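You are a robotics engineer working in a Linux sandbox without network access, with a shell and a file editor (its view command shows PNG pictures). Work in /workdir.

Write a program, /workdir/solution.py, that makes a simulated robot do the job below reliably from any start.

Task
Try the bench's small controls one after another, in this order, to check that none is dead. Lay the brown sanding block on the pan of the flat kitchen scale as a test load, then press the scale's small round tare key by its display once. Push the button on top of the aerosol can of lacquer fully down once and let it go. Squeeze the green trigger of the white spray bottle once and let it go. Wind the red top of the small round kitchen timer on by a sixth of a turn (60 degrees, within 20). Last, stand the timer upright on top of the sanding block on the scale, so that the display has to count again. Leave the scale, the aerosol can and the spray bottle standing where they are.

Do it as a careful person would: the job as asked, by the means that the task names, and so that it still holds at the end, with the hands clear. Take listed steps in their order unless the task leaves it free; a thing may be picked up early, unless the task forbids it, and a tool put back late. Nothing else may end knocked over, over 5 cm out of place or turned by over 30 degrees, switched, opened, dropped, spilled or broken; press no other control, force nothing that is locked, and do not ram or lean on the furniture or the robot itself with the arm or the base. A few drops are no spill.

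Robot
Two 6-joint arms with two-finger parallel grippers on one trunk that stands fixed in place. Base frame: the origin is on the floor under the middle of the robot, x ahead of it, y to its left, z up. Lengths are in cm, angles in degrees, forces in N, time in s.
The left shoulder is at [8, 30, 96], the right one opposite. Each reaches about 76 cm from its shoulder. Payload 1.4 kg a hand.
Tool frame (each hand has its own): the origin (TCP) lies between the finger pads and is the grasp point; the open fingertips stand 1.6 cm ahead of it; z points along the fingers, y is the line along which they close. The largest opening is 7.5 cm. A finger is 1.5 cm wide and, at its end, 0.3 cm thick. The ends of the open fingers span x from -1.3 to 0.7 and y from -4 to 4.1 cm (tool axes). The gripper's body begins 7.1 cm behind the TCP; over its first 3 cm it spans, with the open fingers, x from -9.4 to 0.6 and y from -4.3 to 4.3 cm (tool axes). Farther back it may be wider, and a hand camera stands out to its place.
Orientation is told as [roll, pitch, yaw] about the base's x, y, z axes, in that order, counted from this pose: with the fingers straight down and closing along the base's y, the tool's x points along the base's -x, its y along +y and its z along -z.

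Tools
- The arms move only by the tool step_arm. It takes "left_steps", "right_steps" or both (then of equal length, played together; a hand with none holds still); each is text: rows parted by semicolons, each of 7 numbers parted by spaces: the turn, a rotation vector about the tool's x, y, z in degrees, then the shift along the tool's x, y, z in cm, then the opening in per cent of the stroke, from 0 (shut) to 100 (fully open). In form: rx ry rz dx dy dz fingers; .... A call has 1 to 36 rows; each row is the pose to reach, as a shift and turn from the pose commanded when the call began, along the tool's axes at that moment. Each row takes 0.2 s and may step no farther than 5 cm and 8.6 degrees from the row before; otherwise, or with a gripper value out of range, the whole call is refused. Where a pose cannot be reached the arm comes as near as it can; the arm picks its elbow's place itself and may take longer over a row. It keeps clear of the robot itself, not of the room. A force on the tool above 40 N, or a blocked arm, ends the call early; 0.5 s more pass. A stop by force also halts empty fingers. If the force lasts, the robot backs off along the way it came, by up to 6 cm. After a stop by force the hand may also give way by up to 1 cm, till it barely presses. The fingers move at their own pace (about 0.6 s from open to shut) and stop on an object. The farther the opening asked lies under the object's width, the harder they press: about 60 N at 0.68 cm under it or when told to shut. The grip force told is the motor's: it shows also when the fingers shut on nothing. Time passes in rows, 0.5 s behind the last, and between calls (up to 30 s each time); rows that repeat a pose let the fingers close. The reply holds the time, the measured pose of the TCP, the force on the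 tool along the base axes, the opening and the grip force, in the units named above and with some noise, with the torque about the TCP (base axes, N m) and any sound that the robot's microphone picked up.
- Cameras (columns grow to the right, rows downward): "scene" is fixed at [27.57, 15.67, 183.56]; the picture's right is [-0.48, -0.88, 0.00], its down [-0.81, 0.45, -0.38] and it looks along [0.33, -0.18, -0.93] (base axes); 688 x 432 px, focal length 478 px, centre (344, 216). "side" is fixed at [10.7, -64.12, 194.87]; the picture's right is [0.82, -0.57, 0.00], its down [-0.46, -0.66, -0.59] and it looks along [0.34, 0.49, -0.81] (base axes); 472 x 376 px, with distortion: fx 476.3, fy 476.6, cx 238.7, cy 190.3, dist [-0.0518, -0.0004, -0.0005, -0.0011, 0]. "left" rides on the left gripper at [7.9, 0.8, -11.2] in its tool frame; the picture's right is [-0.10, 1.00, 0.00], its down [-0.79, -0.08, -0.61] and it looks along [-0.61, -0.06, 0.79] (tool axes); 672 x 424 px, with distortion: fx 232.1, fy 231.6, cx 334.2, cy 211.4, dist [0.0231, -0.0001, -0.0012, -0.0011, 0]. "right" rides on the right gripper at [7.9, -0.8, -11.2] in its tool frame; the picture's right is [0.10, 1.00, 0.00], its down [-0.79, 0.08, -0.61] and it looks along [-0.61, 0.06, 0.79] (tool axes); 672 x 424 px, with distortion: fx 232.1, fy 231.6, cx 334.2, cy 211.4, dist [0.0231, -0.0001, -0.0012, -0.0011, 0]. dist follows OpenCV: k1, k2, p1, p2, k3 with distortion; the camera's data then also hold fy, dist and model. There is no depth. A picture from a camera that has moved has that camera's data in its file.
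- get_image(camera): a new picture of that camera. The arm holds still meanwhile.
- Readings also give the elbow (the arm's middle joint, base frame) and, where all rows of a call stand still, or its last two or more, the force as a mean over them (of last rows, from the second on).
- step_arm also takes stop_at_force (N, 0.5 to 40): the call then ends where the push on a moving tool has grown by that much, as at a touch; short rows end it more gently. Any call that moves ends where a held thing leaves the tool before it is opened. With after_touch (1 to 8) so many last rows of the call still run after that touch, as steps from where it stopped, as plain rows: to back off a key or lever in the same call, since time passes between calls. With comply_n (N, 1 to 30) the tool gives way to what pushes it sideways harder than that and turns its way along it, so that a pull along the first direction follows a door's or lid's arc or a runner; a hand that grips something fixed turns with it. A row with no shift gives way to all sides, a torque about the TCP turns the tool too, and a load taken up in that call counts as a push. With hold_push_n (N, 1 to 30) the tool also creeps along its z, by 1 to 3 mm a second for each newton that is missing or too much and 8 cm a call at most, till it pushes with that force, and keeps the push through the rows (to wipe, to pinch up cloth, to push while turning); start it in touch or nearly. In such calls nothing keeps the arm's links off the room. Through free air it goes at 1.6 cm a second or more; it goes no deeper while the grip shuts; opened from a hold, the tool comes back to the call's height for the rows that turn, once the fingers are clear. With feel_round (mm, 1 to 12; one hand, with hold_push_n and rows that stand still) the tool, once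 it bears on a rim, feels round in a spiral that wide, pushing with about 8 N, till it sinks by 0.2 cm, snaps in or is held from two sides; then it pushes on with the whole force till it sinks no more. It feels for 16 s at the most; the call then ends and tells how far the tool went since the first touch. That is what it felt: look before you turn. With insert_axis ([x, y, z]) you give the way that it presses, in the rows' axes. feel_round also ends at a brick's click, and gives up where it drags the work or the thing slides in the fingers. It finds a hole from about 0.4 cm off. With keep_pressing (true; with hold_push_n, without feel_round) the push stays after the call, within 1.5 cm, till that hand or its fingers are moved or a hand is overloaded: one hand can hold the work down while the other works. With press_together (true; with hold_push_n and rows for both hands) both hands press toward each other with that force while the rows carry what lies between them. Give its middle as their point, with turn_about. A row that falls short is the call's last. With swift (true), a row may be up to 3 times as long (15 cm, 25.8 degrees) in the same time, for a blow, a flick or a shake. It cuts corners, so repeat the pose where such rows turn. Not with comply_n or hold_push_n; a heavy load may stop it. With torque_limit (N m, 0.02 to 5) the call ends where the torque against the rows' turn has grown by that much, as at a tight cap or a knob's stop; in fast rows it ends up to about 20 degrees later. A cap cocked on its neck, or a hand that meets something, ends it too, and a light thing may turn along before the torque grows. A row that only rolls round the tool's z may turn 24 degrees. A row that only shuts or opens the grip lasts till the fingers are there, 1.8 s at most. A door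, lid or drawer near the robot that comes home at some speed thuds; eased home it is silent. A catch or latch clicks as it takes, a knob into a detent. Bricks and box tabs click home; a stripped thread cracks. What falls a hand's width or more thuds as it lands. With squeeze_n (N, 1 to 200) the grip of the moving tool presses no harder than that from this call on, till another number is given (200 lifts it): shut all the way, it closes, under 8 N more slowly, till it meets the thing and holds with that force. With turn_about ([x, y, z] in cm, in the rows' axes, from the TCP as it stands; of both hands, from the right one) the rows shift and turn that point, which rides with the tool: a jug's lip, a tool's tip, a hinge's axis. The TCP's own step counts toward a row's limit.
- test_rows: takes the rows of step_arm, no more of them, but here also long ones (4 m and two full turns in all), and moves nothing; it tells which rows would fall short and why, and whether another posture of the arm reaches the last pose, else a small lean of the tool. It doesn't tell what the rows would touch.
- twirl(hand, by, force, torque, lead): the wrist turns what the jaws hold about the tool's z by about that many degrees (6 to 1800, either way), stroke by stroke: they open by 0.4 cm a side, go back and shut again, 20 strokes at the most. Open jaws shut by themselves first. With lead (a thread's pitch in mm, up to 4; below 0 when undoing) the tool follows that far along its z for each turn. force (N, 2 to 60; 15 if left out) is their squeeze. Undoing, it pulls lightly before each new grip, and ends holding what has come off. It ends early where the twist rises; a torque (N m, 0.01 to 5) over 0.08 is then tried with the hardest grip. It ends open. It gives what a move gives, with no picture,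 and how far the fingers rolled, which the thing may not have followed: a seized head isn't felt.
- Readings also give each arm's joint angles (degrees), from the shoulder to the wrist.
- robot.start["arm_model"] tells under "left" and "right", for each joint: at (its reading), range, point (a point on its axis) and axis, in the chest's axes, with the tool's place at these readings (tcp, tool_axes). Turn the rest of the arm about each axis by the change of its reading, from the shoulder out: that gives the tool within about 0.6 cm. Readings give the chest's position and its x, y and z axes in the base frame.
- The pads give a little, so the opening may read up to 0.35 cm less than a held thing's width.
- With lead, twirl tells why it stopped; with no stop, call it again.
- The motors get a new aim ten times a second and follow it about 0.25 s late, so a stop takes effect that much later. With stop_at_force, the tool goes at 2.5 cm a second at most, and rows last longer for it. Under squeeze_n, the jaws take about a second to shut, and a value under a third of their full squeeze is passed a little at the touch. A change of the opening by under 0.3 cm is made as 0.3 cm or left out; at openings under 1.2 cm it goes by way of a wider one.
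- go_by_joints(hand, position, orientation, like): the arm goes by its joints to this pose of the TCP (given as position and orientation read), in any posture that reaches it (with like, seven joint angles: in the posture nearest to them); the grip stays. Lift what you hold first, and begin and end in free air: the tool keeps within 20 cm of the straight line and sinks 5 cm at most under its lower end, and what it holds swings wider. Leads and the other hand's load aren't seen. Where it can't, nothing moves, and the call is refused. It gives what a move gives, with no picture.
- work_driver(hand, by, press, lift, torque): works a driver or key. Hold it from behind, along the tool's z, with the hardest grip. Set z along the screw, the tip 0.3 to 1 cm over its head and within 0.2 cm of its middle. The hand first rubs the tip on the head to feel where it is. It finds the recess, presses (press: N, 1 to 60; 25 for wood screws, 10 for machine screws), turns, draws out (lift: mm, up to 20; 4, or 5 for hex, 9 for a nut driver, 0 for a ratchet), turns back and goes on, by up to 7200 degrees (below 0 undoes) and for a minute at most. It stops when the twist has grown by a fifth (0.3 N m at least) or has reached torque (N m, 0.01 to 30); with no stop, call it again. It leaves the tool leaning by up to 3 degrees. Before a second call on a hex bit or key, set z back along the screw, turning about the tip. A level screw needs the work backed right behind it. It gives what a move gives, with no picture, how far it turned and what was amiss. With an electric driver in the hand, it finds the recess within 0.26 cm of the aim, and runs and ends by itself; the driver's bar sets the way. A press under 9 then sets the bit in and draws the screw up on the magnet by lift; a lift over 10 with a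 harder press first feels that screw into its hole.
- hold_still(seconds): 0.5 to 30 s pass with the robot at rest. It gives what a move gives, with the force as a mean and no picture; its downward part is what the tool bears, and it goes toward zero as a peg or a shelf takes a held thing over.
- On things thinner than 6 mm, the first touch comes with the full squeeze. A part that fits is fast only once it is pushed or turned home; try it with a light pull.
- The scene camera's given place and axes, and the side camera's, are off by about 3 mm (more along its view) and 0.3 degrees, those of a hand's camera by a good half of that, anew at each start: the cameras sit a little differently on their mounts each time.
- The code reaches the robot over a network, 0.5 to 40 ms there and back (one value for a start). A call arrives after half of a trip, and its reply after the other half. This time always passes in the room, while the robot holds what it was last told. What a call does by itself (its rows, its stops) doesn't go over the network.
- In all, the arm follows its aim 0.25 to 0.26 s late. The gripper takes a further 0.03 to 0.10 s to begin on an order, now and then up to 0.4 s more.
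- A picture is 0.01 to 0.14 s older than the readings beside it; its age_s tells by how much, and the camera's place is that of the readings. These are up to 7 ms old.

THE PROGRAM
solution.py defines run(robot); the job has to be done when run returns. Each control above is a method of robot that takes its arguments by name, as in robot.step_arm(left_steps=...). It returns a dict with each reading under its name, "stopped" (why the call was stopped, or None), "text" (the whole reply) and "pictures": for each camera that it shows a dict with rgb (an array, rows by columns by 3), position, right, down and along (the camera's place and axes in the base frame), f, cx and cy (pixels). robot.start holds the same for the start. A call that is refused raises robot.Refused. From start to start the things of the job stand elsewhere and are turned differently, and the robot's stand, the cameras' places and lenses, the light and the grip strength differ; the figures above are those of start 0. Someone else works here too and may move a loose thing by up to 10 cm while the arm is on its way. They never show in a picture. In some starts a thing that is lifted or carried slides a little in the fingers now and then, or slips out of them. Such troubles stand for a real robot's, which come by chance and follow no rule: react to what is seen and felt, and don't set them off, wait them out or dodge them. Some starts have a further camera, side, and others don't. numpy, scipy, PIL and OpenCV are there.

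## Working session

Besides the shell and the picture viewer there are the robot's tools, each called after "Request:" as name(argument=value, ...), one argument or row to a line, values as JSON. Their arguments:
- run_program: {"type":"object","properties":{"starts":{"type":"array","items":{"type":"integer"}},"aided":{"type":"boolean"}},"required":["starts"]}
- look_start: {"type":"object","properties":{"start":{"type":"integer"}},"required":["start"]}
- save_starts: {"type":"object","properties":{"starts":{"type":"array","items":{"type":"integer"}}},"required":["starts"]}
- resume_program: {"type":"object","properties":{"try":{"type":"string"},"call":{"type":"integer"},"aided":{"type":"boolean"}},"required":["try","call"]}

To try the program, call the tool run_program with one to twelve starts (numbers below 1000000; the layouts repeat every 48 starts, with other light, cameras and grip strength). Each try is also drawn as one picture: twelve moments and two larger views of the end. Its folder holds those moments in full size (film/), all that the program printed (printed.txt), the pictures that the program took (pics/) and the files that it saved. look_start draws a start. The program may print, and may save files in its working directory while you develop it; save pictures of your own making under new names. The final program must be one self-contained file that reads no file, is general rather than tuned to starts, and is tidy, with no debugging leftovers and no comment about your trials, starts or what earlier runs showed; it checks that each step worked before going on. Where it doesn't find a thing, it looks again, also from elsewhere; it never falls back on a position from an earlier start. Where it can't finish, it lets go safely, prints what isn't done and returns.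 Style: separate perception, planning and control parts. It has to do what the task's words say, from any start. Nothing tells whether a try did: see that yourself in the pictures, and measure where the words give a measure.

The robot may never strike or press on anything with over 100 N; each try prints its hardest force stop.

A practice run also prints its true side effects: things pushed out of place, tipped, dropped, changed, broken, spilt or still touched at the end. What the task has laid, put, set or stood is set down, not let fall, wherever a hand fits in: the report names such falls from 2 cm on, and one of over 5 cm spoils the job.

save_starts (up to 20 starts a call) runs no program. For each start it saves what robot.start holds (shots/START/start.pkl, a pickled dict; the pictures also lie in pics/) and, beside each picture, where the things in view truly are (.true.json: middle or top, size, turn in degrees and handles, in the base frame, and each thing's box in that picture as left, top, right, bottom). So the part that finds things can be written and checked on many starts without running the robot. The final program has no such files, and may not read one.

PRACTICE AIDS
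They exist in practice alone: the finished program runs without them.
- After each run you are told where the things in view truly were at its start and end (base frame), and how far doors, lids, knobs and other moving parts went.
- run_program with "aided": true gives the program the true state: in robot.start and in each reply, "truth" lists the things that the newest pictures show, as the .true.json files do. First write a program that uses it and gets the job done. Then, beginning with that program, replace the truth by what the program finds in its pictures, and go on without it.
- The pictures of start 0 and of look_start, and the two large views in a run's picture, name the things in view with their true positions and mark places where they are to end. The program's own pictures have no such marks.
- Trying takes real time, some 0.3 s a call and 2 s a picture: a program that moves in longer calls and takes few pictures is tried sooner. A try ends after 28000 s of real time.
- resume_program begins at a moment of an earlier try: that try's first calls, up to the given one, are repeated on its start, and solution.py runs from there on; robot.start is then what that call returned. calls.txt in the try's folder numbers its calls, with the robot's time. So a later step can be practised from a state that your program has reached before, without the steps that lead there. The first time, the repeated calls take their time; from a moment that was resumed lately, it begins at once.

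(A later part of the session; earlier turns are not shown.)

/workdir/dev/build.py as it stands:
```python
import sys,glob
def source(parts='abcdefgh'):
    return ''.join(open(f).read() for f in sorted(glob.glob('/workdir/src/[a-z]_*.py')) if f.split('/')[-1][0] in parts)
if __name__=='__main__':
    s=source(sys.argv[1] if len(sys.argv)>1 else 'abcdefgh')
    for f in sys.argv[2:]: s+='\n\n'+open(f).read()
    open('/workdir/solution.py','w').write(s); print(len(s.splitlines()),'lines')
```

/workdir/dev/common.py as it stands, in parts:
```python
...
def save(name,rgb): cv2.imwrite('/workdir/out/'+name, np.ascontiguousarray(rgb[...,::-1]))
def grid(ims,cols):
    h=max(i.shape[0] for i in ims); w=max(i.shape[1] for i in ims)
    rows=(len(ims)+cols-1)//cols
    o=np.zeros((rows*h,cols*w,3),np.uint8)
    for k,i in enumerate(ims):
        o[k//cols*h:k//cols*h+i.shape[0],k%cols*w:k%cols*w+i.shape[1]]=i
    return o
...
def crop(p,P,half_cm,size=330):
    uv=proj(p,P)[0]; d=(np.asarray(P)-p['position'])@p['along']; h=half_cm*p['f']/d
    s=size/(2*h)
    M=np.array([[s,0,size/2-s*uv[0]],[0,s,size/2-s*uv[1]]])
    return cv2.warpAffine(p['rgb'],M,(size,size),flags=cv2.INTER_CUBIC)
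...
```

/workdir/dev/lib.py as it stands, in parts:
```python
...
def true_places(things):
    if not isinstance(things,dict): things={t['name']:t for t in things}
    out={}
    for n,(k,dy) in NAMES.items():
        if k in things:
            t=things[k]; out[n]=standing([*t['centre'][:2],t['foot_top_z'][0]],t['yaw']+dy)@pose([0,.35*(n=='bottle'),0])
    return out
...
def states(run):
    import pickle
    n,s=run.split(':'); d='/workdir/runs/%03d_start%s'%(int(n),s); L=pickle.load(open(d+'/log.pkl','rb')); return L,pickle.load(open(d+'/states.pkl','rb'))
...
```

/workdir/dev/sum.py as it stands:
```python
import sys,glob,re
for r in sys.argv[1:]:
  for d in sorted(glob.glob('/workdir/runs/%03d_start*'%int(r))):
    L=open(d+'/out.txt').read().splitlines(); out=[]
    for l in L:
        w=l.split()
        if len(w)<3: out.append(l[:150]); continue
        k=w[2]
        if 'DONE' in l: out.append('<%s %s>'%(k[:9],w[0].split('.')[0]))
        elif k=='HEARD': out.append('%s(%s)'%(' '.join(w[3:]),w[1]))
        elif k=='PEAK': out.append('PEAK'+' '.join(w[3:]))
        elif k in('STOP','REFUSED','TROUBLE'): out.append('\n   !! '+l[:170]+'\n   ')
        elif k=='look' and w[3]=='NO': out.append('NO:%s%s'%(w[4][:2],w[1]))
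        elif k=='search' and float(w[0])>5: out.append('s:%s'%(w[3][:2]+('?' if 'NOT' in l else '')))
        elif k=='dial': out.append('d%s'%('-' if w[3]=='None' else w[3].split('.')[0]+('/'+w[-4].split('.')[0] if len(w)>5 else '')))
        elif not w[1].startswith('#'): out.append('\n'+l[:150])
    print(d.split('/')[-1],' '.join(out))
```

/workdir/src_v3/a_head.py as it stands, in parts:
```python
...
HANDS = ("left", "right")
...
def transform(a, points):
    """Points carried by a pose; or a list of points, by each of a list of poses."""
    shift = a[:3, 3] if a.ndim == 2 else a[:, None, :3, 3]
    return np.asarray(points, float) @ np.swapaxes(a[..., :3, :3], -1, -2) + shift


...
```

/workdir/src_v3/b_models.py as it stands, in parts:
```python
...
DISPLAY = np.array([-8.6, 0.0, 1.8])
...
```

Request:
run_program(
  starts=[71,72,73,74,75,76,77,78,79,80,81,82],
  aided=true,
)

```text
start 71: the program ran to its end; ended at 438 s after 223 calls; force stops 0; side effects: none; picture: runs/037_start71/film.png
truly, at the start (base frame, cm): sanding block middle [50.0, 15.5, 81.5], turned -177.0 degrees; kitchen scale pan top [61.8, 0.0, 81.8], turned -90.0 degrees; kitchen scale tare button middle [51.4, -5.5, 81.9], slid to -0.0 (shut 0.0, open 0.2); lacquer spray button middle [70.0, -18.0, 99.2], slid to -0.0 (shut 0.0, open 0.3); spray bottle trigger middle [55.0, -29.9, 102.5], turned to -0.0 degrees (shut 0.0, open 20.0); dial middle [70.9, 21.4, 84.8], turned to 0.0 degrees (shut 0.0, open 355.0); kitchen timer middle [70.9, 21.4, 81.7], turned 151.0 degrees; rubber stamp middle [53.0, 25.0, 83.9], turned -90.0 degrees; spray bottle middle [55.0, -26.3, 93.5], turned 90.0 degrees; kitchen scale middle [60.0, 0.0, 80.9], turned -90.0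 degrees; middle table drawer middle [66.1, 50.0, 70.1], slid to 0.0 (shut 0.0, open 32.0); lacquer spray can middle [70.0, -18.0, 89.0], turned -90.0 degrees; right table drawer middle [66.1, -0.5, 70.1], slid to 0.0 (shut 0.0, open 32.0)
truly, at the end (base frame, cm): sanding block middle [62.2, -0.3, 83.3], turned 170.0 degrees; kitchen scale pan top [61.8, 0.0, 81.8], turned -90.0 degrees; kitchen scale tare button middle [51.4, -5.5, 81.9], slid to -0.0 (shut 0.0, open 0.2); lacquer spray button middle [70.0, -18.0, 99.2], slid to -0.0 (shut 0.0, open 0.3); spray bottle trigger middle [55.0, -29.9, 102.5], turned to -0.0 degrees (shut 0.0, open 20.0); dial middle [61.9, -0.4, 89.6], turned to 65.0 degrees (shut 0.0, open 355.0); kitchen timer middle [61.9, -0.4, 86.5], turned -21.0 degrees; spray bottle middle [55.0, -26.3, 93.5], turned 90.0 degrees; rubber stamp middle [53.0, 25.0, 83.9], turned -90.0 degrees
truly, parts that move: kitchen scale tare button slides from 0 (shut) to 2 (open) mm: -0 at the start, -0 to 2 on the way, -0 at the end; lacquer spray button slides from 0 (shut) to 3 (open) mm: -0 at the start, -0 to -0 on the way, -0 at the end; spray bottle trigger turns from 0 (shut) to 20 (open) degrees: -0 at the start, -0 to 20 on the way, -0 at the end; dial turns from 0 (shut) to 355 (open) degrees: 0 at the start, 0 to 70 on the way, 65 at the end; middle table drawer slides from 0 (shut) to 320 (open) mm: 0 at the start, 0 to 0 on the way, 0 at the end; right table drawer slides from 0 (shut) to 320 (open) mm: 0 at the start, 0 to 0 on the way, 0 at the end
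All steps are done. The dial was read at 67 degrees.

start 72: the program ran to its end; ended at 247 s after 112 calls; force stops 0; side effects: none; picture: runs/037_start72/film.png
truly, at the start (base frame, cm): sanding block middle [53.2, 16.1, 81.5], turned -13.0 degrees; kitchen scale pan top [61.8, 0.0, 81.8], turned -90.0 degrees; kitchen scale tare button middle [51.4, -5.5, 81.9], slid to -0.0 (shut 0.0, open 0.2); lacquer spray button middle [70.0, -18.0, 99.2], slid to -0.0 (shut 0.0, open 0.3); spray bottle trigger middle [55.0, -29.9, 102.5], turned to -0.0 degrees (shut 0.0, open 20.0); dial middle [64.9, 28.5, 84.8], turned to 0.0 degrees (shut 0.0, open 355.0); kitchen timer middle [64.9, 28.5, 81.7], turned -61.0 degrees; rubber stamp middle [53.0, 25.0, 83.9], turned -90.0 degrees; spray bottle middle [55.0, -26.3, 93.5], turned 90.0 degrees; kitchen scale middle [60.0, 0.0, 80.9], turned -90.0 degrees; middle table drawer middle [66.1, 50.0, 70.1], slid to 0.0 (shut 0.0, open 32.0); lacquer spray can middle [70.0, -18.0, 89.0], turned -90.0 degrees; right table drawer middle [66.1, -0.5, 70.1], slid to 0.0 (shut 0.0, open 32.0)
truly, at the end (base frame, cm): sanding block middle [62.2, -0.4, 83.3], turned -20.0 degrees; kitchen scale pan top [61.8, 0.0, 81.8], turned -90.0 degrees; kitchen scale tare button middle [51.4, -5.5, 81.9], slid to -0.0 (shut 0.0, open 0.2); lacquer spray button middle [70.0, -18.0, 99.2], slid to -0.0 (shut 0.0, open 0.3); spray bottle trigger middle [54.9, -29.9, 102.5], turned to -0.0 degrees (shut 0.0, open 20.0); dial middle [62.0, -0.5, 89.6], turned to 62.3 degrees (shut 0.0, open 355.0); kitchen timer middle [62.0, -0.5, 86.5], turned -62.0 degrees; spray bottle middle [54.9, -26.2, 93.5], turned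 89.0 degrees; rubber stamp middle [53.0, 25.0, 83.9], turned -90.0 degrees
truly, parts that move: kitchen scale tare button slides from 0 (shut) to 2 (open) mm: -0 at the start, -0 to 2 on the way, -0 at the end; lacquer spray button slides from 0 (shut) to 3 (open) mm: -0 at the start, -0 to -0 on the way, -0 at the end; spray bottle trigger turns from 0 (shut) to 20 (open) degrees: -0 at the start, -0 to 20 on the way, -0 at the end; dial turns from 0 (shut) to 355 (open) degrees: 0 at the start, 0 to 66.9 on the way, 62.3 at the end; middle table drawer slides from 0 (shut) to 320 (open) mm: 0 at the start, 0 to 0 on the way, 0 at the end; right table drawer slides from 0 (shut) to 320 (open) mm: 0 at the start, 0 to 0 on the way, 0 at the end
All steps are done. The dial was read at 65 degrees.

start 73: the program ran to its end; ended at 289 s after 125 calls; force stops 0; side effects: none; picture: runs/037_start73/film.png
truly, at the start (base frame, cm): sanding block middle [53.1, 20.3, 81.5], turned 18.0 degrees; kitchen scale pan top [56.8, 5.0, 81.8], turned -90.0 degrees; kitchen scale tare button middle [46.4, -0.5, 81.9], slid to -0.0 (shut 0.0, open 0.2); lacquer spray button middle [65.0, -13.0, 99.2], slid to -0.0 (shut 0.0, open 0.3); spray bottle trigger middle [50.0, -24.9, 102.5], turned to -0.0 degrees (shut 0.0, open 20.0); dial middle [57.3, 32.3, 84.8], turned to 0.0 degrees (shut 0.0, open 355.0); kitchen timer middle [57.3, 32.3, 81.7], turned 19.0 degrees; rubber stamp middle [48.0, 30.0, 83.9], turned -90.0 degrees; spray bottle middle [50.0, -21.3, 93.5], turned 90.0 degrees; kitchen scale middle [55.0, 5.0, 80.9], turned -90.0 degrees; middle table drawer middle [61.1, 55.0, 70.1], slid to 0.0 (shut 0.0, open 32.0); right table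 drawer middle [61.1, 4.5, 70.1], slid to 0.0 (shut 0.0, open 32.0); lacquer spray can middle [65.0, -13.0, 89.0], turned -90.0 degrees
truly, at the end (base frame, cm): sanding block middle [56.9, 4.9, 83.3], turned 0.0 degrees; kitchen scale pan top [56.8, 5.0, 81.8], turned -90.0 degrees; kitchen scale tare button middle [46.4, -0.5, 81.9], slid to -0.0 (shut 0.0, open 0.2); lacquer spray button middle [65.0, -13.0, 99.2], slid to -0.0 (shut 0.0, open 0.3); spray bottle trigger middle [50.1, -25.1, 102.5], turned to -0.0 degrees (shut 0.0, open 20.0); dial middle [56.8, 4.9, 89.6], turned to 61.7 degrees (shut 0.0, open 355.0); kitchen timer middle [56.8, 4.9, 86.5], turned -82.0 degrees; spray bottle middle [50.0, -21.4, 93.5], turned 91.0 degrees; rubber stamp middle [48.0, 30.0, 83.9], turned -90.0 degrees; lacquer spray can middle [65.0, -13.0, 89.0], turned -90.0 degrees
truly, parts that move: kitchen scale tare button slides from 0 (shut) to 2 (open) mm: -0 at the start, -0 to 2 on the way, -0 at the end; lacquer spray button slides from 0 (shut) to 3 (open) mm: -0 at the start, -0 to -0 on the way, -0 at the end; spray bottle trigger turns from 0 (shut) to 20 (open) degrees: -0 at the start, -0 to 20 on the way, -0 at the end; dial turns from 0 (shut) to 355 (open) degrees: 0 at the start, 0 to 65.6 on the way, 61.7 at the end; middle table drawer slides from 0 (shut) to 320 (open) mm: 0 at the start, 0 to 0 on the way, 0 at the end; right table drawer slides from 0 (shut) to 320 (open) mm: 0 at the start, 0 to 0 on the way, 0 at the end
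All steps are done. The dial was read at 65 degrees.

start 74: the program ran to its end; ended at 402 s after 184 calls; force stops 0; side effects: none; picture: runs/037_start74/film.png
truly, at the start (base frame, cm): sanding block middle [55.4, 19.1, 81.5], turned 168.0 degrees; kitchen scale pan top [61.8, 5.0, 81.8], turned -90.0 degrees; kitchen scale tare button middle [51.4, -0.5, 81.9], slid to -0.0 (shut 0.0, open 0.2); lacquer spray button middle [70.0, -13.0, 99.2], slid to -0.0 (shut 0.0, open 0.3); spray bottle trigger middle [55.0, -24.9, 102.5], turned to -0.0 degrees (shut 0.0, open 20.0); dial middle [62.5, 37.8, 84.8], turned to 0.0 degrees (shut 0.0, open 355.0); kitchen timer middle [62.5, 37.8, 81.7], turned -147.0 degrees; rubber stamp middle [53.0, 30.0, 83.9], turned -90.0 degrees; spray bottle middle [55.0, -21.3, 93.5], turned 90.0 degrees; kitchen scale middle [60.0, 5.0, 80.9], turned -90.0 degrees; lacquer spray can middle [70.0, -13.0, 89.0], turned -90.0 degrees; middle table drawer middle [66.1, 55.0, 70.1], slid to 0.0 (shut 0.0, open 32.0); right table drawer middle [66.1, 4.5, 70.1], slid to 0.0 (shut 0.0, open 32.0)
truly, at the end (base frame, cm): sanding block middle [62.2, 4.7, 83.3], turned 160.0 degrees; kitchen scale pan top [61.8, 5.0, 81.8], turned -90.0 degrees; kitchen scale tare button middle [51.4, -0.5, 81.9], slid to -0.0 (shut 0.0, open 0.2); lacquer spray button middle [70.0, -13.0, 99.2], slid to -0.0 (shut 0.0, open 0.3); spray bottle trigger middle [54.8, -24.9, 102.5], turned to -0.0 degrees (shut 0.0, open 20.0); dial middle [62.2, 4.8, 89.6], turned to 59.4 degrees (shut 0.0, open 355.0); kitchen timer middle [62.2, 4.8, 86.5], turned -25.0 degrees; spray bottle middle [54.9, -21.2, 93.5], turned 88.0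 degrees; rubber stamp middle [53.0, 30.0, 83.9], turned -90.0 degrees
truly, parts that move: kitchen scale tare button slides from 0 (shut) to 2 (open) mm: -0 at the start, -0 to 2 on the way, -0 at the end; lacquer spray button slides from 0 (shut) to 3 (open) mm: -0 at the start, -0 to -0 on the way, -0 at the end; spray bottle trigger turns from 0 (shut) to 20 (open) degrees: -0 at the start, -0 to 20 on the way, -0 at the end; dial turns from 0 (shut) to 355 (open) degrees: 0 at the start, 0 to 67.7 on the way, 59.4 at the end; middle table drawer slides from 0 (shut) to 320 (open) mm: 0 at the start, 0 to 0 on the way, 0 at the end; right table drawer slides from 0 (shut) to 320 (open) mm: 0 at the start, 0 to 0 on the way, 0 at the end
All steps are done. The dial was read at 64 degrees.

start 75: the program ran to its end; ended at 331 s after 161 calls; force stops 0; side effects: none; picture: runs/037_start75/film.png
truly, at the start (base frame, cm): sanding block middle [48.6, 20.4, 81.5], turned -14.0 degrees; kitchen scale pan top [61.8, 5.0, 81.8], turned -90.0 degrees; kitchen scale tare button middle [51.4, -0.5, 81.9], slid to -0.0 (shut 0.0, open 0.2); lacquer spray button middle [70.0, -13.0, 99.2], slid to -0.0 (shut 0.0, open 0.3); spray bottle trigger middle [55.0, -24.9, 102.5], turned to -0.0 degrees (shut 0.0, open 20.0); dial middle [72.2, 21.3, 84.8], turned to 0.0 degrees (shut 0.0, open 355.0); kitchen timer middle [72.2, 21.3, 81.7], turned 104.0 degrees; rubber stamp middle [53.0, 30.0, 83.9], turned -90.0 degrees; spray bottle middle [55.0, -21.3, 93.5], turned 90.0 degrees; kitchen scale middle [60.0, 5.0, 80.9], turned -90.0 degrees; lacquer spray can middle [70.0, -13.0, 89.0], turned -90.0 degrees; middle table drawer middle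 [66.1, 55.0, 70.1], slid to 0.0 (shut 0.0, open 32.0); right table drawer middle [66.1, 4.5, 70.1], slid to 0.0 (shut 0.0, open 32.0)
truly, at the end (base frame, cm): sanding block middle [62.0, 4.8, 83.3], turned -19.0 degrees; kitchen scale pan top [61.8, 5.0, 81.8], turned -90.0 degrees; kitchen scale tare button middle [51.4, -0.5, 81.9], slid to -0.0 (shut 0.0, open 0.2); lacquer spray button middle [70.0, -13.0, 99.2], slid to -0.0 (shut 0.0, open 0.3); spray bottle trigger middle [55.0, -25.0, 102.5], turned to -0.0 degrees (shut 0.0, open 20.0); dial middle [61.9, 4.8, 89.6], turned to 67.4 degrees (shut 0.0, open 355.0); kitchen timer middle [61.9, 4.8, 86.5], turned -67.0 degrees; rubber stamp middle [53.0, 30.0, 83.9], turned -90.0 degrees; spray bottle middle [54.9, -21.4, 93.5], turned 90.0 degrees
truly, parts that move: kitchen scale tare button slides from 0 (shut) to 2 (open) mm: -0 at the start, -0 to 2 on the way, -0 at the end; lacquer spray button slides from 0 (shut) to 3 (open) mm: -0 at the start, -0 to -0 on the way, -0 at the end; spray bottle trigger turns from 0 (shut) to 20 (open) degrees: -0 at the start, -0 to 20 on the way, -0 at the end; dial turns from 0 (shut) to 355 (open) degrees: 0 at the start, 0 to 69.1 on the way, 67.4 at the end; middle table drawer slides from 0 (shut) to 320 (open) mm: 0 at the start, 0 to 0 on the way, 0 at the end; right table drawer slides from 0 (shut) to 320 (open) mm: 0 at the start, 0 to 0 on the way, 0 at the end
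All steps are done. The dial was read at 67 degrees.

start 76: the program ran to its end; ended at 280 s after 130 calls; force stops 0; side effects: none; picture: runs/037_start76/film.png
truly, at the start (base frame, cm): sanding block middle [48.9, 11.0, 81.5], turned -14.0 degrees; kitchen scale pan top [61.8, -5.0, 81.8], turned -90.0 degrees; kitchen scale tare button middle [51.4, -10.5, 81.9], slid to -0.0 (shut 0.0, open 0.2); lacquer spray button middle [70.0, -23.0, 99.2], slid to -0.0 (shut 0.0, open 0.3); spray bottle trigger middle [55.0, -34.9, 102.5], turned to -0.0 degrees (shut 0.0, open 20.0); dial middle [59.7, 22.4, 84.8], turned to 0.0 degrees (shut 0.0, open 355.0); kitchen timer middle [59.7, 22.4, 81.7], turned 16.0 degrees; rubber stamp middle [53.0, 20.0, 83.9], turned -90.0 degrees; spray bottle middle [55.0, -31.3, 93.5], turned 90.0 degrees; middle table drawer middle [66.1, 45.0, 70.1], slid to 0.0 (shut 0.0, open 32.0); kitchen scale middle [60.0, -5.0, 80.9], turned -90.0 degrees; lacquer spray can middle [70.0, -23.0, 89.0], turned -90.0 degrees
truly, at the end (base frame, cm): sanding block middle [62.0, -5.5, 83.3], turned -18.0 degrees; kitchen scale pan top [61.8, -5.0, 81.8], turned -90.0 degrees; kitchen scale tare button middle [51.4, -10.5, 81.9], slid to -0.0 (shut 0.0, open 0.2); lacquer spray button middle [70.0, -23.0, 99.2], slid to -0.0 (shut 0.0, open 0.3); spray bottle trigger middle [54.9, -35.0, 102.5], turned to -0.0 degrees (shut 0.0, open 20.0); dial middle [62.2, -5.5, 89.6], turned to 59.5 degrees (shut 0.0, open 355.0); kitchen timer middle [62.2, -5.5, 86.5], turned -17.0 degrees; spray bottle middle [54.9, -31.3, 93.5], turned 90.0 degrees; rubber stamp middle [53.0, 20.0, 83.9], turned -90.0 degrees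; lacquer spray can middle [70.0, -23.0, 89.0], turned -90.0 degrees
truly, parts that move: kitchen scale tare button slides from 0 (shut) to 2 (open) mm: -0 at the start, -0 to 2 on the way, -0 at the end; lacquer spray button slides from 0 (shut) to 3 (open) mm: -0 at the start, -0 to -0 on the way, -0 at the end; spray bottle trigger turns from 0 (shut) to 20 (open) degrees: -0 at the start, -0 to 20 on the way, -0 at the end; dial turns from 0 (shut) to 355 (open) degrees: 0 at the start, 0 to 66.5 on the way, 59.5 at the end; middle table drawer slides from 0 (shut) to 320 (open) mm: 0 at the start, 0 to 0 on the way, 0 at the end; right table drawer slides from 0 (shut) to 320 (open) mm: 0 at the start, 0 to 0 on the way, 0 at the end
All steps are done. The dial was read at 62 degrees.

start 77: the program ran to its end; ended at 292 s after 140 calls; force stops 0; side effects: none; picture: runs/037_start77/film.png
truly, at the start (base frame, cm): sanding block middle [48.0, 9.0, 81.5], turned -90.0 degrees; kitchen scale pan top [56.8, -5.0, 81.8], turned -90.0 degrees; kitchen scale tare button middle [46.4, -10.5, 81.9], slid to -0.0 (shut 0.0, open 0.2); lacquer spray button middle [65.0, -23.0, 99.2], slid to -0.0 (shut 0.0, open 0.3); spray bottle trigger middle [50.0, -34.9, 102.5], turned to -0.0 degrees (shut 0.0, open 20.0); dial middle [65.9, 11.6, 84.8], turned to 0.0 degrees (shut 0.0, open 355.0); kitchen timer middle [65.9, 11.6, 81.7], turned 25.0 degrees; rubber stamp middle [48.0, 20.0, 83.9], turned -90.0 degrees; spray bottle middle [50.0, -31.3, 93.5], turned 90.0 degrees; middle table drawer middle [61.1, 45.0, 70.1], slid to 0.0 (shut 0.0, open 32.0); lacquer spray can middle [65.0, -23.0, 89.0], turned -90.0 degrees; kitchen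 scale middle [55.0, -5.0, 80.9], turned -90.0 degrees; paint can key middle [70.0, 54.8, 80.3], turned -78.0 degrees; right table drawer middle [61.1, -5.5, 70.1], slid to 0.0 (shut 0.0, open 32.0)
truly, at the end (base frame, cm): sanding block middle [56.9, -4.7, 83.3], turned -100.0 degrees; kitchen scale pan top [56.8, -5.0, 81.8], turned -90.0 degrees; kitchen scale tare button middle [46.4, -10.5, 81.9], slid to -0.0 (shut 0.0, open 0.2); lacquer spray button middle [65.0, -23.0, 99.2], slid to -0.0 (shut 0.0, open 0.3); spray bottle trigger middle [49.6, -34.7, 102.5], turned to -0.0 degrees (shut 0.0, open 20.0); dial middle [57.1, -5.0, 89.6], turned to 61.0 degrees (shut 0.0, open 355.0); kitchen timer middle [57.1, -5.0, 86.5], turned -69.0 degrees; spray bottle middle [49.9, -31.0, 93.5], turned 85.0 degrees; rubber stamp middle [48.0, 20.0, 83.9], turned -90.0 degrees; lacquer spray can middle [65.0, -23.0, 89.0], turned -90.0 degrees
truly, parts that move: kitchen scale tare button slides from 0 (shut) to 2 (open) mm: -0 at the start, -0 to 2 on the way, -0 at the end; lacquer spray button slides from 0 (shut) to 3 (open) mm: -0 at the start, -0 to -0 on the way, -0 at the end; spray bottle trigger turns from 0 (shut) to 20 (open) degrees: -0 at the start, -0 to 20 on the way, -0 at the end; dial turns from 0 (shut) to 355 (open) degrees: 0 at the start, 0 to 66 on the way, 61 at the end; middle table drawer slides from 0 (shut) to 320 (open) mm: 0 at the start, 0 to 0 on the way, 0 at the end; right table drawer slides from 0 (shut) to 320 (open) mm: 0 at the start, 0 to 0 on the way, 0 at the end
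All steps are done. The dial was read at 65 degrees.

start 78: the program ran to its end; ended at 382 s after 185 calls; force stops 0; side effects: none; picture: runs/037_start78/film.png
truly, at the start (base frame, cm): sanding block middle [45.6, 9.0, 81.5], turned -2.0 degrees; kitchen scale pan top [51.8, -5.0, 81.8], turned -90.0 degrees; kitchen scale tare button middle [41.4, -10.5, 81.9], slid to -0.0 (shut 0.0, open 0.2); lacquer spray button middle [60.0, -23.0, 99.2], slid to -0.0 (shut 0.0, open 0.3); spray bottle trigger middle [45.0, -34.9, 102.5], turned to -0.0 degrees (shut 0.0, open 20.0); dial middle [67.2, 12.9, 84.8], turned to 0.0 degrees (shut 0.0, open 355.0); kitchen timer middle [67.2, 12.9, 81.7], turned -176.0 degrees; rubber stamp middle [43.0, 20.0, 83.9], turned -90.0 degrees; spray bottle middle [45.0, -31.3, 93.5], turned 90.0 degrees; middle table drawer middle [56.1, 45.0, 70.1], slid to 0.0 (shut 0.0, open 32.0); kitchen scale middle [50.0, -5.0, 80.9], turned -90.0 degrees; lacquer spray can middle [60.0, -23.0, 89.0], turned -90.0 degrees; paint can key middle [65.0, 54.8, 80.3], turned -78.0 degrees; right table drawer middle [56.1, -5.5, 70.1], slid to 0.0 (shut 0.0, open 32.0)
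truly, at the end (base frame, cm): sanding block middle [51.9, -5.3, 83.3], turned -20.0 degrees; kitchen scale pan top [51.8, -5.0, 81.8], turned -90.0 degrees; kitchen scale tare button middle [41.4, -10.5, 81.9], slid to -0.0 (shut 0.0, open 0.2); lacquer spray button middle [60.0, -23.0, 99.2], slid to -0.0 (shut 0.0, open 0.3); spray bottle trigger middle [44.7, -34.9, 102.5], turned to -0.0 degrees (shut 0.0, open 20.0); dial middle [52.1, -5.1, 89.6], turned to 61.8 degrees (shut 0.0, open 355.0); kitchen timer middle [52.1, -5.1, 86.5], turned -48.0 degrees; spray bottle middle [44.8, -31.3, 93.5], turned 88.0 degrees; rubber stamp middle [43.0, 20.0, 83.9], turned -90.0 degrees; lacquer spray can middle [60.0, -23.0, 89.0], turned -90.0 degrees
truly, parts that move: kitchen scale tare button slides from 0 (shut) to 2 (open) mm: -0 at the start, -0 to 2 on the way, -0 at the end; lacquer spray button slides from 0 (shut) to 3 (open) mm: -0 at the start, -0 to -0 on the way, -0 at the end; spray bottle trigger turns from 0 (shut) to 20 (open) degrees: -0 at the start, -0 to 20 on the way, -0 at the end; dial turns from 0 (shut) to 355 (open) degrees: 0 at the start, 0 to 66.4 on the way, 61.8 at the end; middle table drawer slides from 0 (shut) to 320 (open) mm: 0 at the start, 0 to 0 on the way, 0 at the end; right table drawer slides from 0 (shut) to 320 (open) mm: 0 at the start, 0 to 0 on the way, 0 at the end
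All steps are done. The dial was read at 63 degrees.

start 79: the program ran to its end; ended at 279 s after 133 calls; force stops 0; side effects: none; picture: runs/037_start79/film.png
truly, at the start (base frame, cm): sanding block middle [43.8, 14.4, 81.5], turned 18.0 degrees; kitchen scale pan top [56.8, 0.0, 81.8], turned -90.0 degrees; kitchen scale tare button middle [46.4, -5.5, 81.9], slid to -0.0 (shut 0.0, open 0.2); lacquer spray button middle [65.0, -18.0, 99.2], slid to -0.0 (shut 0.0, open 0.3); spray bottle trigger middle [50.0, -29.9, 102.5], turned to -0.0 degrees (shut 0.0, open 20.0); dial middle [65.1, 27.6, 84.8], turned to 0.0 degrees (shut 0.0, open 355.0); kitchen timer middle [65.1, 27.6, 81.7], turned -28.0 degrees; rubber stamp middle [48.0, 25.0, 83.9], turned -90.0 degrees; spray bottle middle [50.0, -26.3, 93.5], turned 90.0 degrees; kitchen scale middle [55.0, 0.0, 80.9], turned -90.0 degrees; middle table drawer middle [61.1, 50.0, 70.1], slid to 0.0 (shut 0.0, open 32.0); lacquer spray can middle [65.0, -18.0, 89.0], turned -90.0 degrees; right table drawer middle [61.1, -0.5, 70.1], slid to 0.0 (shut 0.0, open 32.0); paint can key middle [70.0, 59.8, 80.3], turned -78.0 degrees
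truly, at the end (base frame, cm): sanding block middle [56.7, 0.1, 83.3], turned 19.0 degrees; kitchen scale pan top [56.8, 0.0, 81.8], turned -90.0 degrees; kitchen scale tare button middle [46.4, -5.5, 81.9], slid to -0.0 (shut 0.0, open 0.2); lacquer spray button middle [65.0, -18.0, 99.2], slid to -0.0 (shut 0.0, open 0.3); spray bottle trigger middle [50.0, -30.1, 102.5], turned to -0.0 degrees (shut 0.0, open 20.0); dial middle [56.8, 0.0, 89.6], turned to 64.4 degrees (shut 0.0, open 355.0); kitchen timer middle [56.8, 0.0, 86.5], turned -64.0 degrees; spray bottle middle [50.0, -26.4, 93.5], turned 91.0 degrees; rubber stamp middle [48.0, 25.0, 83.9], turned -90.0 degrees; lacquer spray can middle [65.0, -18.0, 89.0], turned -90.0 degrees
truly, parts that move: kitchen scale tare button slides from 0 (shut) to 2 (open) mm: -0 at the start, -0 to 2 on the way, -0 at the end; lacquer spray button slides from 0 (shut) to 3 (open) mm: -0 at the start, -0 to -0 on the way, -0 at the end; spray bottle trigger turns from 0 (shut) to 20 (open) degrees: -0 at the start, -0 to 20 on the way, -0 at the end; dial turns from 0 (shut) to 355 (open) degrees: 0 at the start, 0 to 67.5 on the way, 64.4 at the end; middle table drawer slides from 0 (shut) to 320 (open) mm: 0 at the start, 0 to 0 on the way, 0 at the end; right table drawer slides from 0 (shut) to 320 (open) mm: 0 at the start, 0 to 0 on the way, 0 at the end
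All steps are done. The dial was read at 66 degrees.

start 80: the program ran to its end; ended at 322 s after 154 calls; force stops 0; side effects: none; picture: runs/037_start80/film.png
truly, at the start (base frame, cm): sanding block middle [50.7, 14.4, 81.5], turned 6.0 degrees; kitchen scale pan top [56.8, 0.0, 81.8], turned -90.0 degrees; kitchen scale tare button middle [46.4, -5.5, 81.9], slid to -0.0 (shut 0.0, open 0.2); lacquer spray button middle [65.0, -18.0, 99.2], slid to -0.0 (shut 0.0, open 0.3); spray bottle trigger middle [50.0, -29.9, 102.5], turned to -0.0 degrees (shut 0.0, open 20.0); dial middle [68.3, 26.3, 84.8], turned to 0.0 degrees (shut 0.0, open 355.0); kitchen timer middle [68.3, 26.3, 81.7], turned 103.0 degrees; rubber stamp middle [48.0, 25.0, 83.9], turned -90.0 degrees; spray bottle middle [50.0, -26.3, 93.5], turned 90.0 degrees; middle table drawer middle [61.1, 50.0, 70.1], slid to 0.0 (shut 0.0, open 32.0); kitchen scale middle [55.0, 0.0, 80.9], turned -90.0 degrees; lacquer spray can middle [65.0, -18.0, 89.0], turned -90.0 degrees; right table drawer middle [61.1, -0.5, 70.1], slid to 0.0 (shut 0.0, open 32.0); paint can key middle [70.0, 59.8, 80.3], turned -78.0 degrees
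truly, at the end (base frame, cm): sanding block middle [57.0, -0.4, 83.3], turned 0.0 degrees; kitchen scale pan top [56.8, 0.0, 81.8], turned -90.0 degrees; kitchen scale tare button middle [46.4, -5.5, 81.9], slid to -0.0 (shut 0.0, open 0.2); lacquer spray button middle [65.0, -18.0, 99.2], slid to -0.0 (shut 0.0, open 0.3); spray bottle trigger middle [49.9, -30.0, 102.5], turned to -0.0 degrees (shut 0.0, open 20.0); dial middle [56.5, -0.7, 89.6], turned to 58.4 degrees (shut 0.0, open 355.0); kitchen timer middle [56.5, -0.7, 86.5], turned -52.0 degrees; spray bottle middle [50.0, -26.3, 93.5], turned 90.0 degrees; rubber stamp middle [48.0, 25.0, 83.9], turned -90.0 degrees; lacquer spray can middle [65.0, -18.0, 89.0], turned -90.0 degrees
truly, parts that move: kitchen scale tare button slides from 0 (shut) to 2 (open) mm: -0 at the start, -0 to 2 on the way, -0 at the end; lacquer spray button slides from 0 (shut) to 3 (open) mm: -0 at the start, -0 to -0 on the way, -0 at the end; spray bottle trigger turns from 0 (shut) to 20 (open) degrees: -0 at the start, -0 to 20 on the way, -0 at the end; dial turns from 0 (shut) to 355 (open) degrees: 0 at the start, 0 to 63.1 on the way, 58.4 at the end; middle table drawer slides from 0 (shut) to 320 (open) mm: 0 at the start, 0 to 0 on the way, 0 at the end; right table drawer slides from 0 (shut) to 320 (open) mm: 0 at the start, 0 to 0 on the way, 0 at the end
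All steps are done. The dial was read at 61 degrees.

start 81: the program ran to its end; ended at 248 s after 119 calls; force stops 0; side effects: none; picture: runs/037_start81/film.png
truly, at the start (base frame, cm): sanding block middle [48.0, 14.0, 81.5], turned -90.0 degrees; kitchen scale pan top [56.8, 0.0, 81.8], turned -90.0 degrees; kitchen scale tare button middle [46.4, -5.5, 81.9], slid to -0.0 (shut 0.0, open 0.2); lacquer spray button middle [65.0, -18.0, 99.2], slid to -0.0 (shut 0.0, open 0.3); spray bottle trigger middle [50.0, -29.9, 102.5], turned to -0.0 degrees (shut 0.0, open 20.0); dial middle [59.9, 22.7, 84.8], turned to 0.0 degrees (shut 0.0, open 355.0); kitchen timer middle [59.9, 22.7, 81.7], turned -81.0 degrees; rubber stamp middle [48.0, 25.0, 83.9], turned -90.0 degrees; spray bottle middle [50.0, -26.3, 93.5], turned 90.0 degrees; kitchen scale middle [55.0, 0.0, 80.9], turned -90.0 degrees; middle table drawer middle [61.1, 50.0, 70.1], slid to 0.0 (shut 0.0, open 32.0); lacquer spray can middle [65.0, -18.0, 89.0], turned -90.0 degrees; right table drawer middle [61.1, -0.5, 70.1], slid to 0.0 (shut 0.0, open 32.0); paint can key middle [70.0, 59.8, 80.3], turned -78.0 degrees
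truly, at the end (base frame, cm): sanding block middle [57.1, 0.2, 83.3], turned -100.0 degrees; kitchen scale pan top [56.8, -0.1, 81.8], turned -89.0 degrees; kitchen scale tare button middle [46.5, -5.8, 81.9], slid to -0.0 (shut 0.0, open 0.2); lacquer spray button middle [65.0, -18.0, 99.2], slid to -0.0 (shut 0.0, open 0.3); spray bottle trigger middle [50.0, -30.1, 102.5], turned to -0.0 degrees (shut 0.0, open 20.0); dial middle [56.5, 0.1, 89.6], turned to 62.1 degrees (shut 0.0, open 355.0); kitchen timer middle [56.5, 0.1, 86.5], turned -82.0 degrees; spray bottle middle [50.0, -26.4, 93.5], turned 90.0 degrees; rubber stamp middle [48.0, 25.0, 83.9], turned -90.0 degrees; lacquer spray can middle [65.0, -18.0, 89.0], turned -90.0 degrees
truly, parts that move: kitchen scale tare button slides from 0 (shut) to 2 (open) mm: -0 at the start, -0 to 2 on the way, -0 at the end; lacquer spray button slides from 0 (shut) to 3 (open) mm: -0 at the start, -0 to -0 on the way, -0 at the end; spray bottle trigger turns from 0 (shut) to 20 (open) degrees: -0 at the start, -0 to 20 on the way, -0 at the end; dial turns from 0 (shut) to 355 (open) degrees: 0 at the start, 0 to 65.2 on the way, 62.1 at the end; middle table drawer slides from 0 (shut) to 320 (open) mm: 0 at the start, 0 to 0 on the way, 0 at the end; right table drawer slides from 0 (shut) to 320 (open) mm: 0 at the start, 0 to 0 on the way, 0 at the end
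All steps are done. The dial was read at 65 degrees.

start 82: the program ran to its end; ended at 314 s after 150 calls; force stops 0; side effects: none; picture: runs/037_start82/film.png
truly, at the start (base frame, cm): sanding block middle [51.6, 15.1, 81.5], turned -8.0 degrees; kitchen scale pan top [61.8, 0.0, 81.8], turned -90.0 degrees; kitchen scale tare button middle [51.4, -5.5, 81.9], slid to -0.0 (shut 0.0, open 0.2); lacquer spray button middle [70.0, -18.0, 99.2], slid to -0.0 (shut 0.0, open 0.3); spray bottle trigger middle [55.0, -29.9, 102.5], turned to -0.0 degrees (shut 0.0, open 20.0); dial middle [72.8, 21.4, 84.8], turned to 0.0 degrees (shut 0.0, open 355.0); kitchen timer middle [72.8, 21.4, 81.7], turned 104.0 degrees; rubber stamp middle [53.0, 25.0, 83.9], turned -90.0 degrees; spray bottle middle [55.0, -26.3, 93.5], turned 90.0 degrees; kitchen scale middle [60.0, 0.0, 80.9], turned -90.0 degrees; middle table drawer middle [66.1, 50.0, 70.1], slid to 0.0 (shut 0.0, open 32.0); lacquer spray can middle [70.0, -18.0, 89.0], turned -90.0 degrees; right table drawer middle [66.1, -0.5, 70.1], slid to 0.0 (shut 0.0, open 32.0)
truly, at the end (base frame, cm): sanding block middle [62.0, -0.2, 83.3], turned -10.0 degrees; kitchen scale pan top [61.8, 0.0, 81.8], turned -90.0 degrees; kitchen scale tare button middle [51.4, -5.5, 81.9], slid to -0.0 (shut 0.0, open 0.2); lacquer spray button middle [70.0, -18.0, 99.2], slid to -0.0 (shut 0.0, open 0.3); spray bottle trigger middle [55.0, -30.1, 102.5], turned to -0.0 degrees (shut 0.0, open 20.0); dial middle [61.5, 0.1, 89.6], turned to 65.3 degrees (shut 0.0, open 355.0); kitchen timer middle [61.5, 0.1, 86.5], turned -64.0 degrees; spray bottle middle [55.0, -26.4, 93.5], turned 90.0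 degrees; rubber stamp middle [53.0, 25.0, 83.9], turned -90.0 degrees
truly, parts that move: kitchen scale tare button slides from 0 (shut) to 2 (open) mm: -0 at the start, -0 to 2 on the way, -0 at the end; lacquer spray button slides from 0 (shut) to 3 (open) mm: -0 at the start, -0 to -0 on the way, -0 at the end; spray bottle trigger turns from 0 (shut) to 20 (open) degrees: -0 at the start, -0 to 20 on the way, -0 at the end; dial turns from 0 (shut) to 355 (open) degrees: 0 at the start, 0 to 68.7 on the way, 65.3 at the end; middle table drawer slides from 0 (shut) to 320 (open) mm: 0 at the start, 0 to 0 on the way, 0 at the end; right table drawer slides from 0 (shut) to 320 (open) mm: 0 at the start, 0 to 0 on the way, 0 at the end
All steps are done. The dial was read at 66 degrees.
```

```bash
cd /workdir; python3 dev/sum.py 37 | cut -c1-520; cd dev; cat > t45.py <<'E'
from lib import *
ims=[]
for run in('34:60','34:64','37:72','37:79'):
    L,S=states(run); P=true_places(L[0][2]['truth']); d=transform(P['scale'],DISPLAY)
    pics=[(i,o['pictures']['scene']) for i,(n,k,o) in enumerate(L) if o and 'scene' in o.get('pictures',{})]
    clicks=[i for i,(n,k,o) in enumerate(L) if o and o.get('heard')]
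    hp=[(i,p) for i,(n,k,o) in enumerate(L) if o for c,p in o.get('pictures',{}).items() if c in HANDS]
    before=[p for i,p in hp if i<clicks[0]][-1]
    ims+=[crop(before,d,7,260),crop(pics[0][1],d,6,260),crop(pics[-1][1],d,6,260),crop(hp[-3][1],d,7,260)]
save('z.png',grid([i[0] if isinstance(i,tuple) else i for i in ims],4))
E
python3 t45.py
```

```text
037_start71 s:bl s:ti s:bl s:ti <lay_block 60> click(#38) <press_tar 88> click(#45) <push_can 106> click(#53) <squeeze_t 128> d- d- d- d- d- d- d- d- d- d- d- d- d- d- d57/-0 d- d21/22 d- d41/45 d- d7/68 <wind_time 395> s:bl s:ti <stand_tim 436>
037_start72 s:bl s:ti s:bl s:ti s:ti <lay_block 68> click(#45) <press_tar 98> click(#52) <push_can 117> click(#60) <squeeze_t 139> d59/0 d- d32/32 d- d5/65 <wind_time 204> s:bl s:ti <stand_tim 244>
037_start73 s:bl s:ti s:ca s:bl s:ti <lay_block 55> click(#36) <press_tar 76> click, click(#45) <push_can 107> click(#57) <squeeze_t 141> d- d- d- d- d2/-0 d35/34 d35/32 d5/65 <wind_time 242> s:bl s:ti <stand_tim 287>
037_start74 s:bl s:ti s:bl s:ti <lay_block 60> click(#39) <press_tar 81> click(#49) <push_can 114> click(#57) <squeeze_t 136> d- d- d- d- d- d- d- d- d56/0 d- d31/33 d- d4/66 <wind_time 313> s:bl NO:bl#155 
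   !! 337.2 #155 TROUBLE Failure('the block has not stayed on the scale') bl[62.2, 4.8, 83.3]|160,0 ti[61.5, 6.3, 88.5]|-25,1 64.5 -0.0 -0.0 -0.0
    s:bl s:ti s:bl s:ti <stand_tim 401>
037_start75 s:bl s:ti s:bo s:bl s:ti <lay_block 60> click(#38) <press_tar 91> click(#47) <push_can 112> click(#56) <squeeze_t 136> d- d- d- d- d- d- d- d- d1/1 d35/35 d34/33 d7/66 <wind_time 294> s:bl s:ti <stand_tim 330>
037_start76 s:bl s:ti s:bl s:ti <lay_block 60> click(#40) <press_tar 91> click(#48) <push_can 111> click(#57) <squeeze_t 134> d- d- d0/1 d- d28/32 d- d2/64 <wind_time 228> s:bl s:ti <stand_tim 278>
037_start77 s:bl s:ti s:bo s:bl s:ti <lay_block 65> click(#36) <press_tar 86> click(#44) <push_can 106> click(#52) <squeeze_t 129> d- d- d- d- d59/0 d- d32/31 d- d5/64 <wind_time 250> s:bl s:ti <stand_tim 290>
037_start78 s:bl s:ti s:bo s:bl s:ti s:bo <lay_block 71> click(#39) <press_tar 101> click(#51) <push_can 125> click(#62) <squeeze_t 150> d- s:bo d- d- d- d- d- d- d- d58/-0 d- d33/32 d- d3/64 <wind_time 343> s:bl s:ti <stand_tim 380>
037_start79 s:bl s:ti s:bo s:bl s:ti <lay_block 72> click(#44) <press_tar 93> click(#54) <push_can 114> click(#62) <squeeze_t 136> d58/0 d- d- d- d24/28 d- d55/55 d6/67 <wind_time 239> s:bl s:ti <stand_tim 277>
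037_start80 s:bl s:ti s:bl s:ti <lay_block 57> click(#43) <press_tar 93> click(#50) <push_can 112> click(#58) <squeeze_t 135> d- d- d- d- d- d- d59/0 d- d30/30 d- d1/61 <wind_time 282> s:bl s:ti <stand_tim 320>
037_start81 s:bl s:ti s:bo s:bl s:ti <lay_block 65> click(#42) <press_tar 93> click(#51) <push_can 115> click(#59) <squeeze_t 137> s:ti NO:ti#68 d1/0 d35/34 d34/32 d5/64 <wind_time 209> s:bl s:ti <stand_tim 247>
037_start82 s:bl s:ti s:st s:bl s:ti <lay_block 62> click(#42) <press_tar 93> click(#49) <push_can 112> click(#57) <squeeze_t 134> d- d- d- d- d- d- d1/1 d- d33/33 d6/68 <wind_time 273> s:ca s:bl s:ti <stand_tim 312>
```

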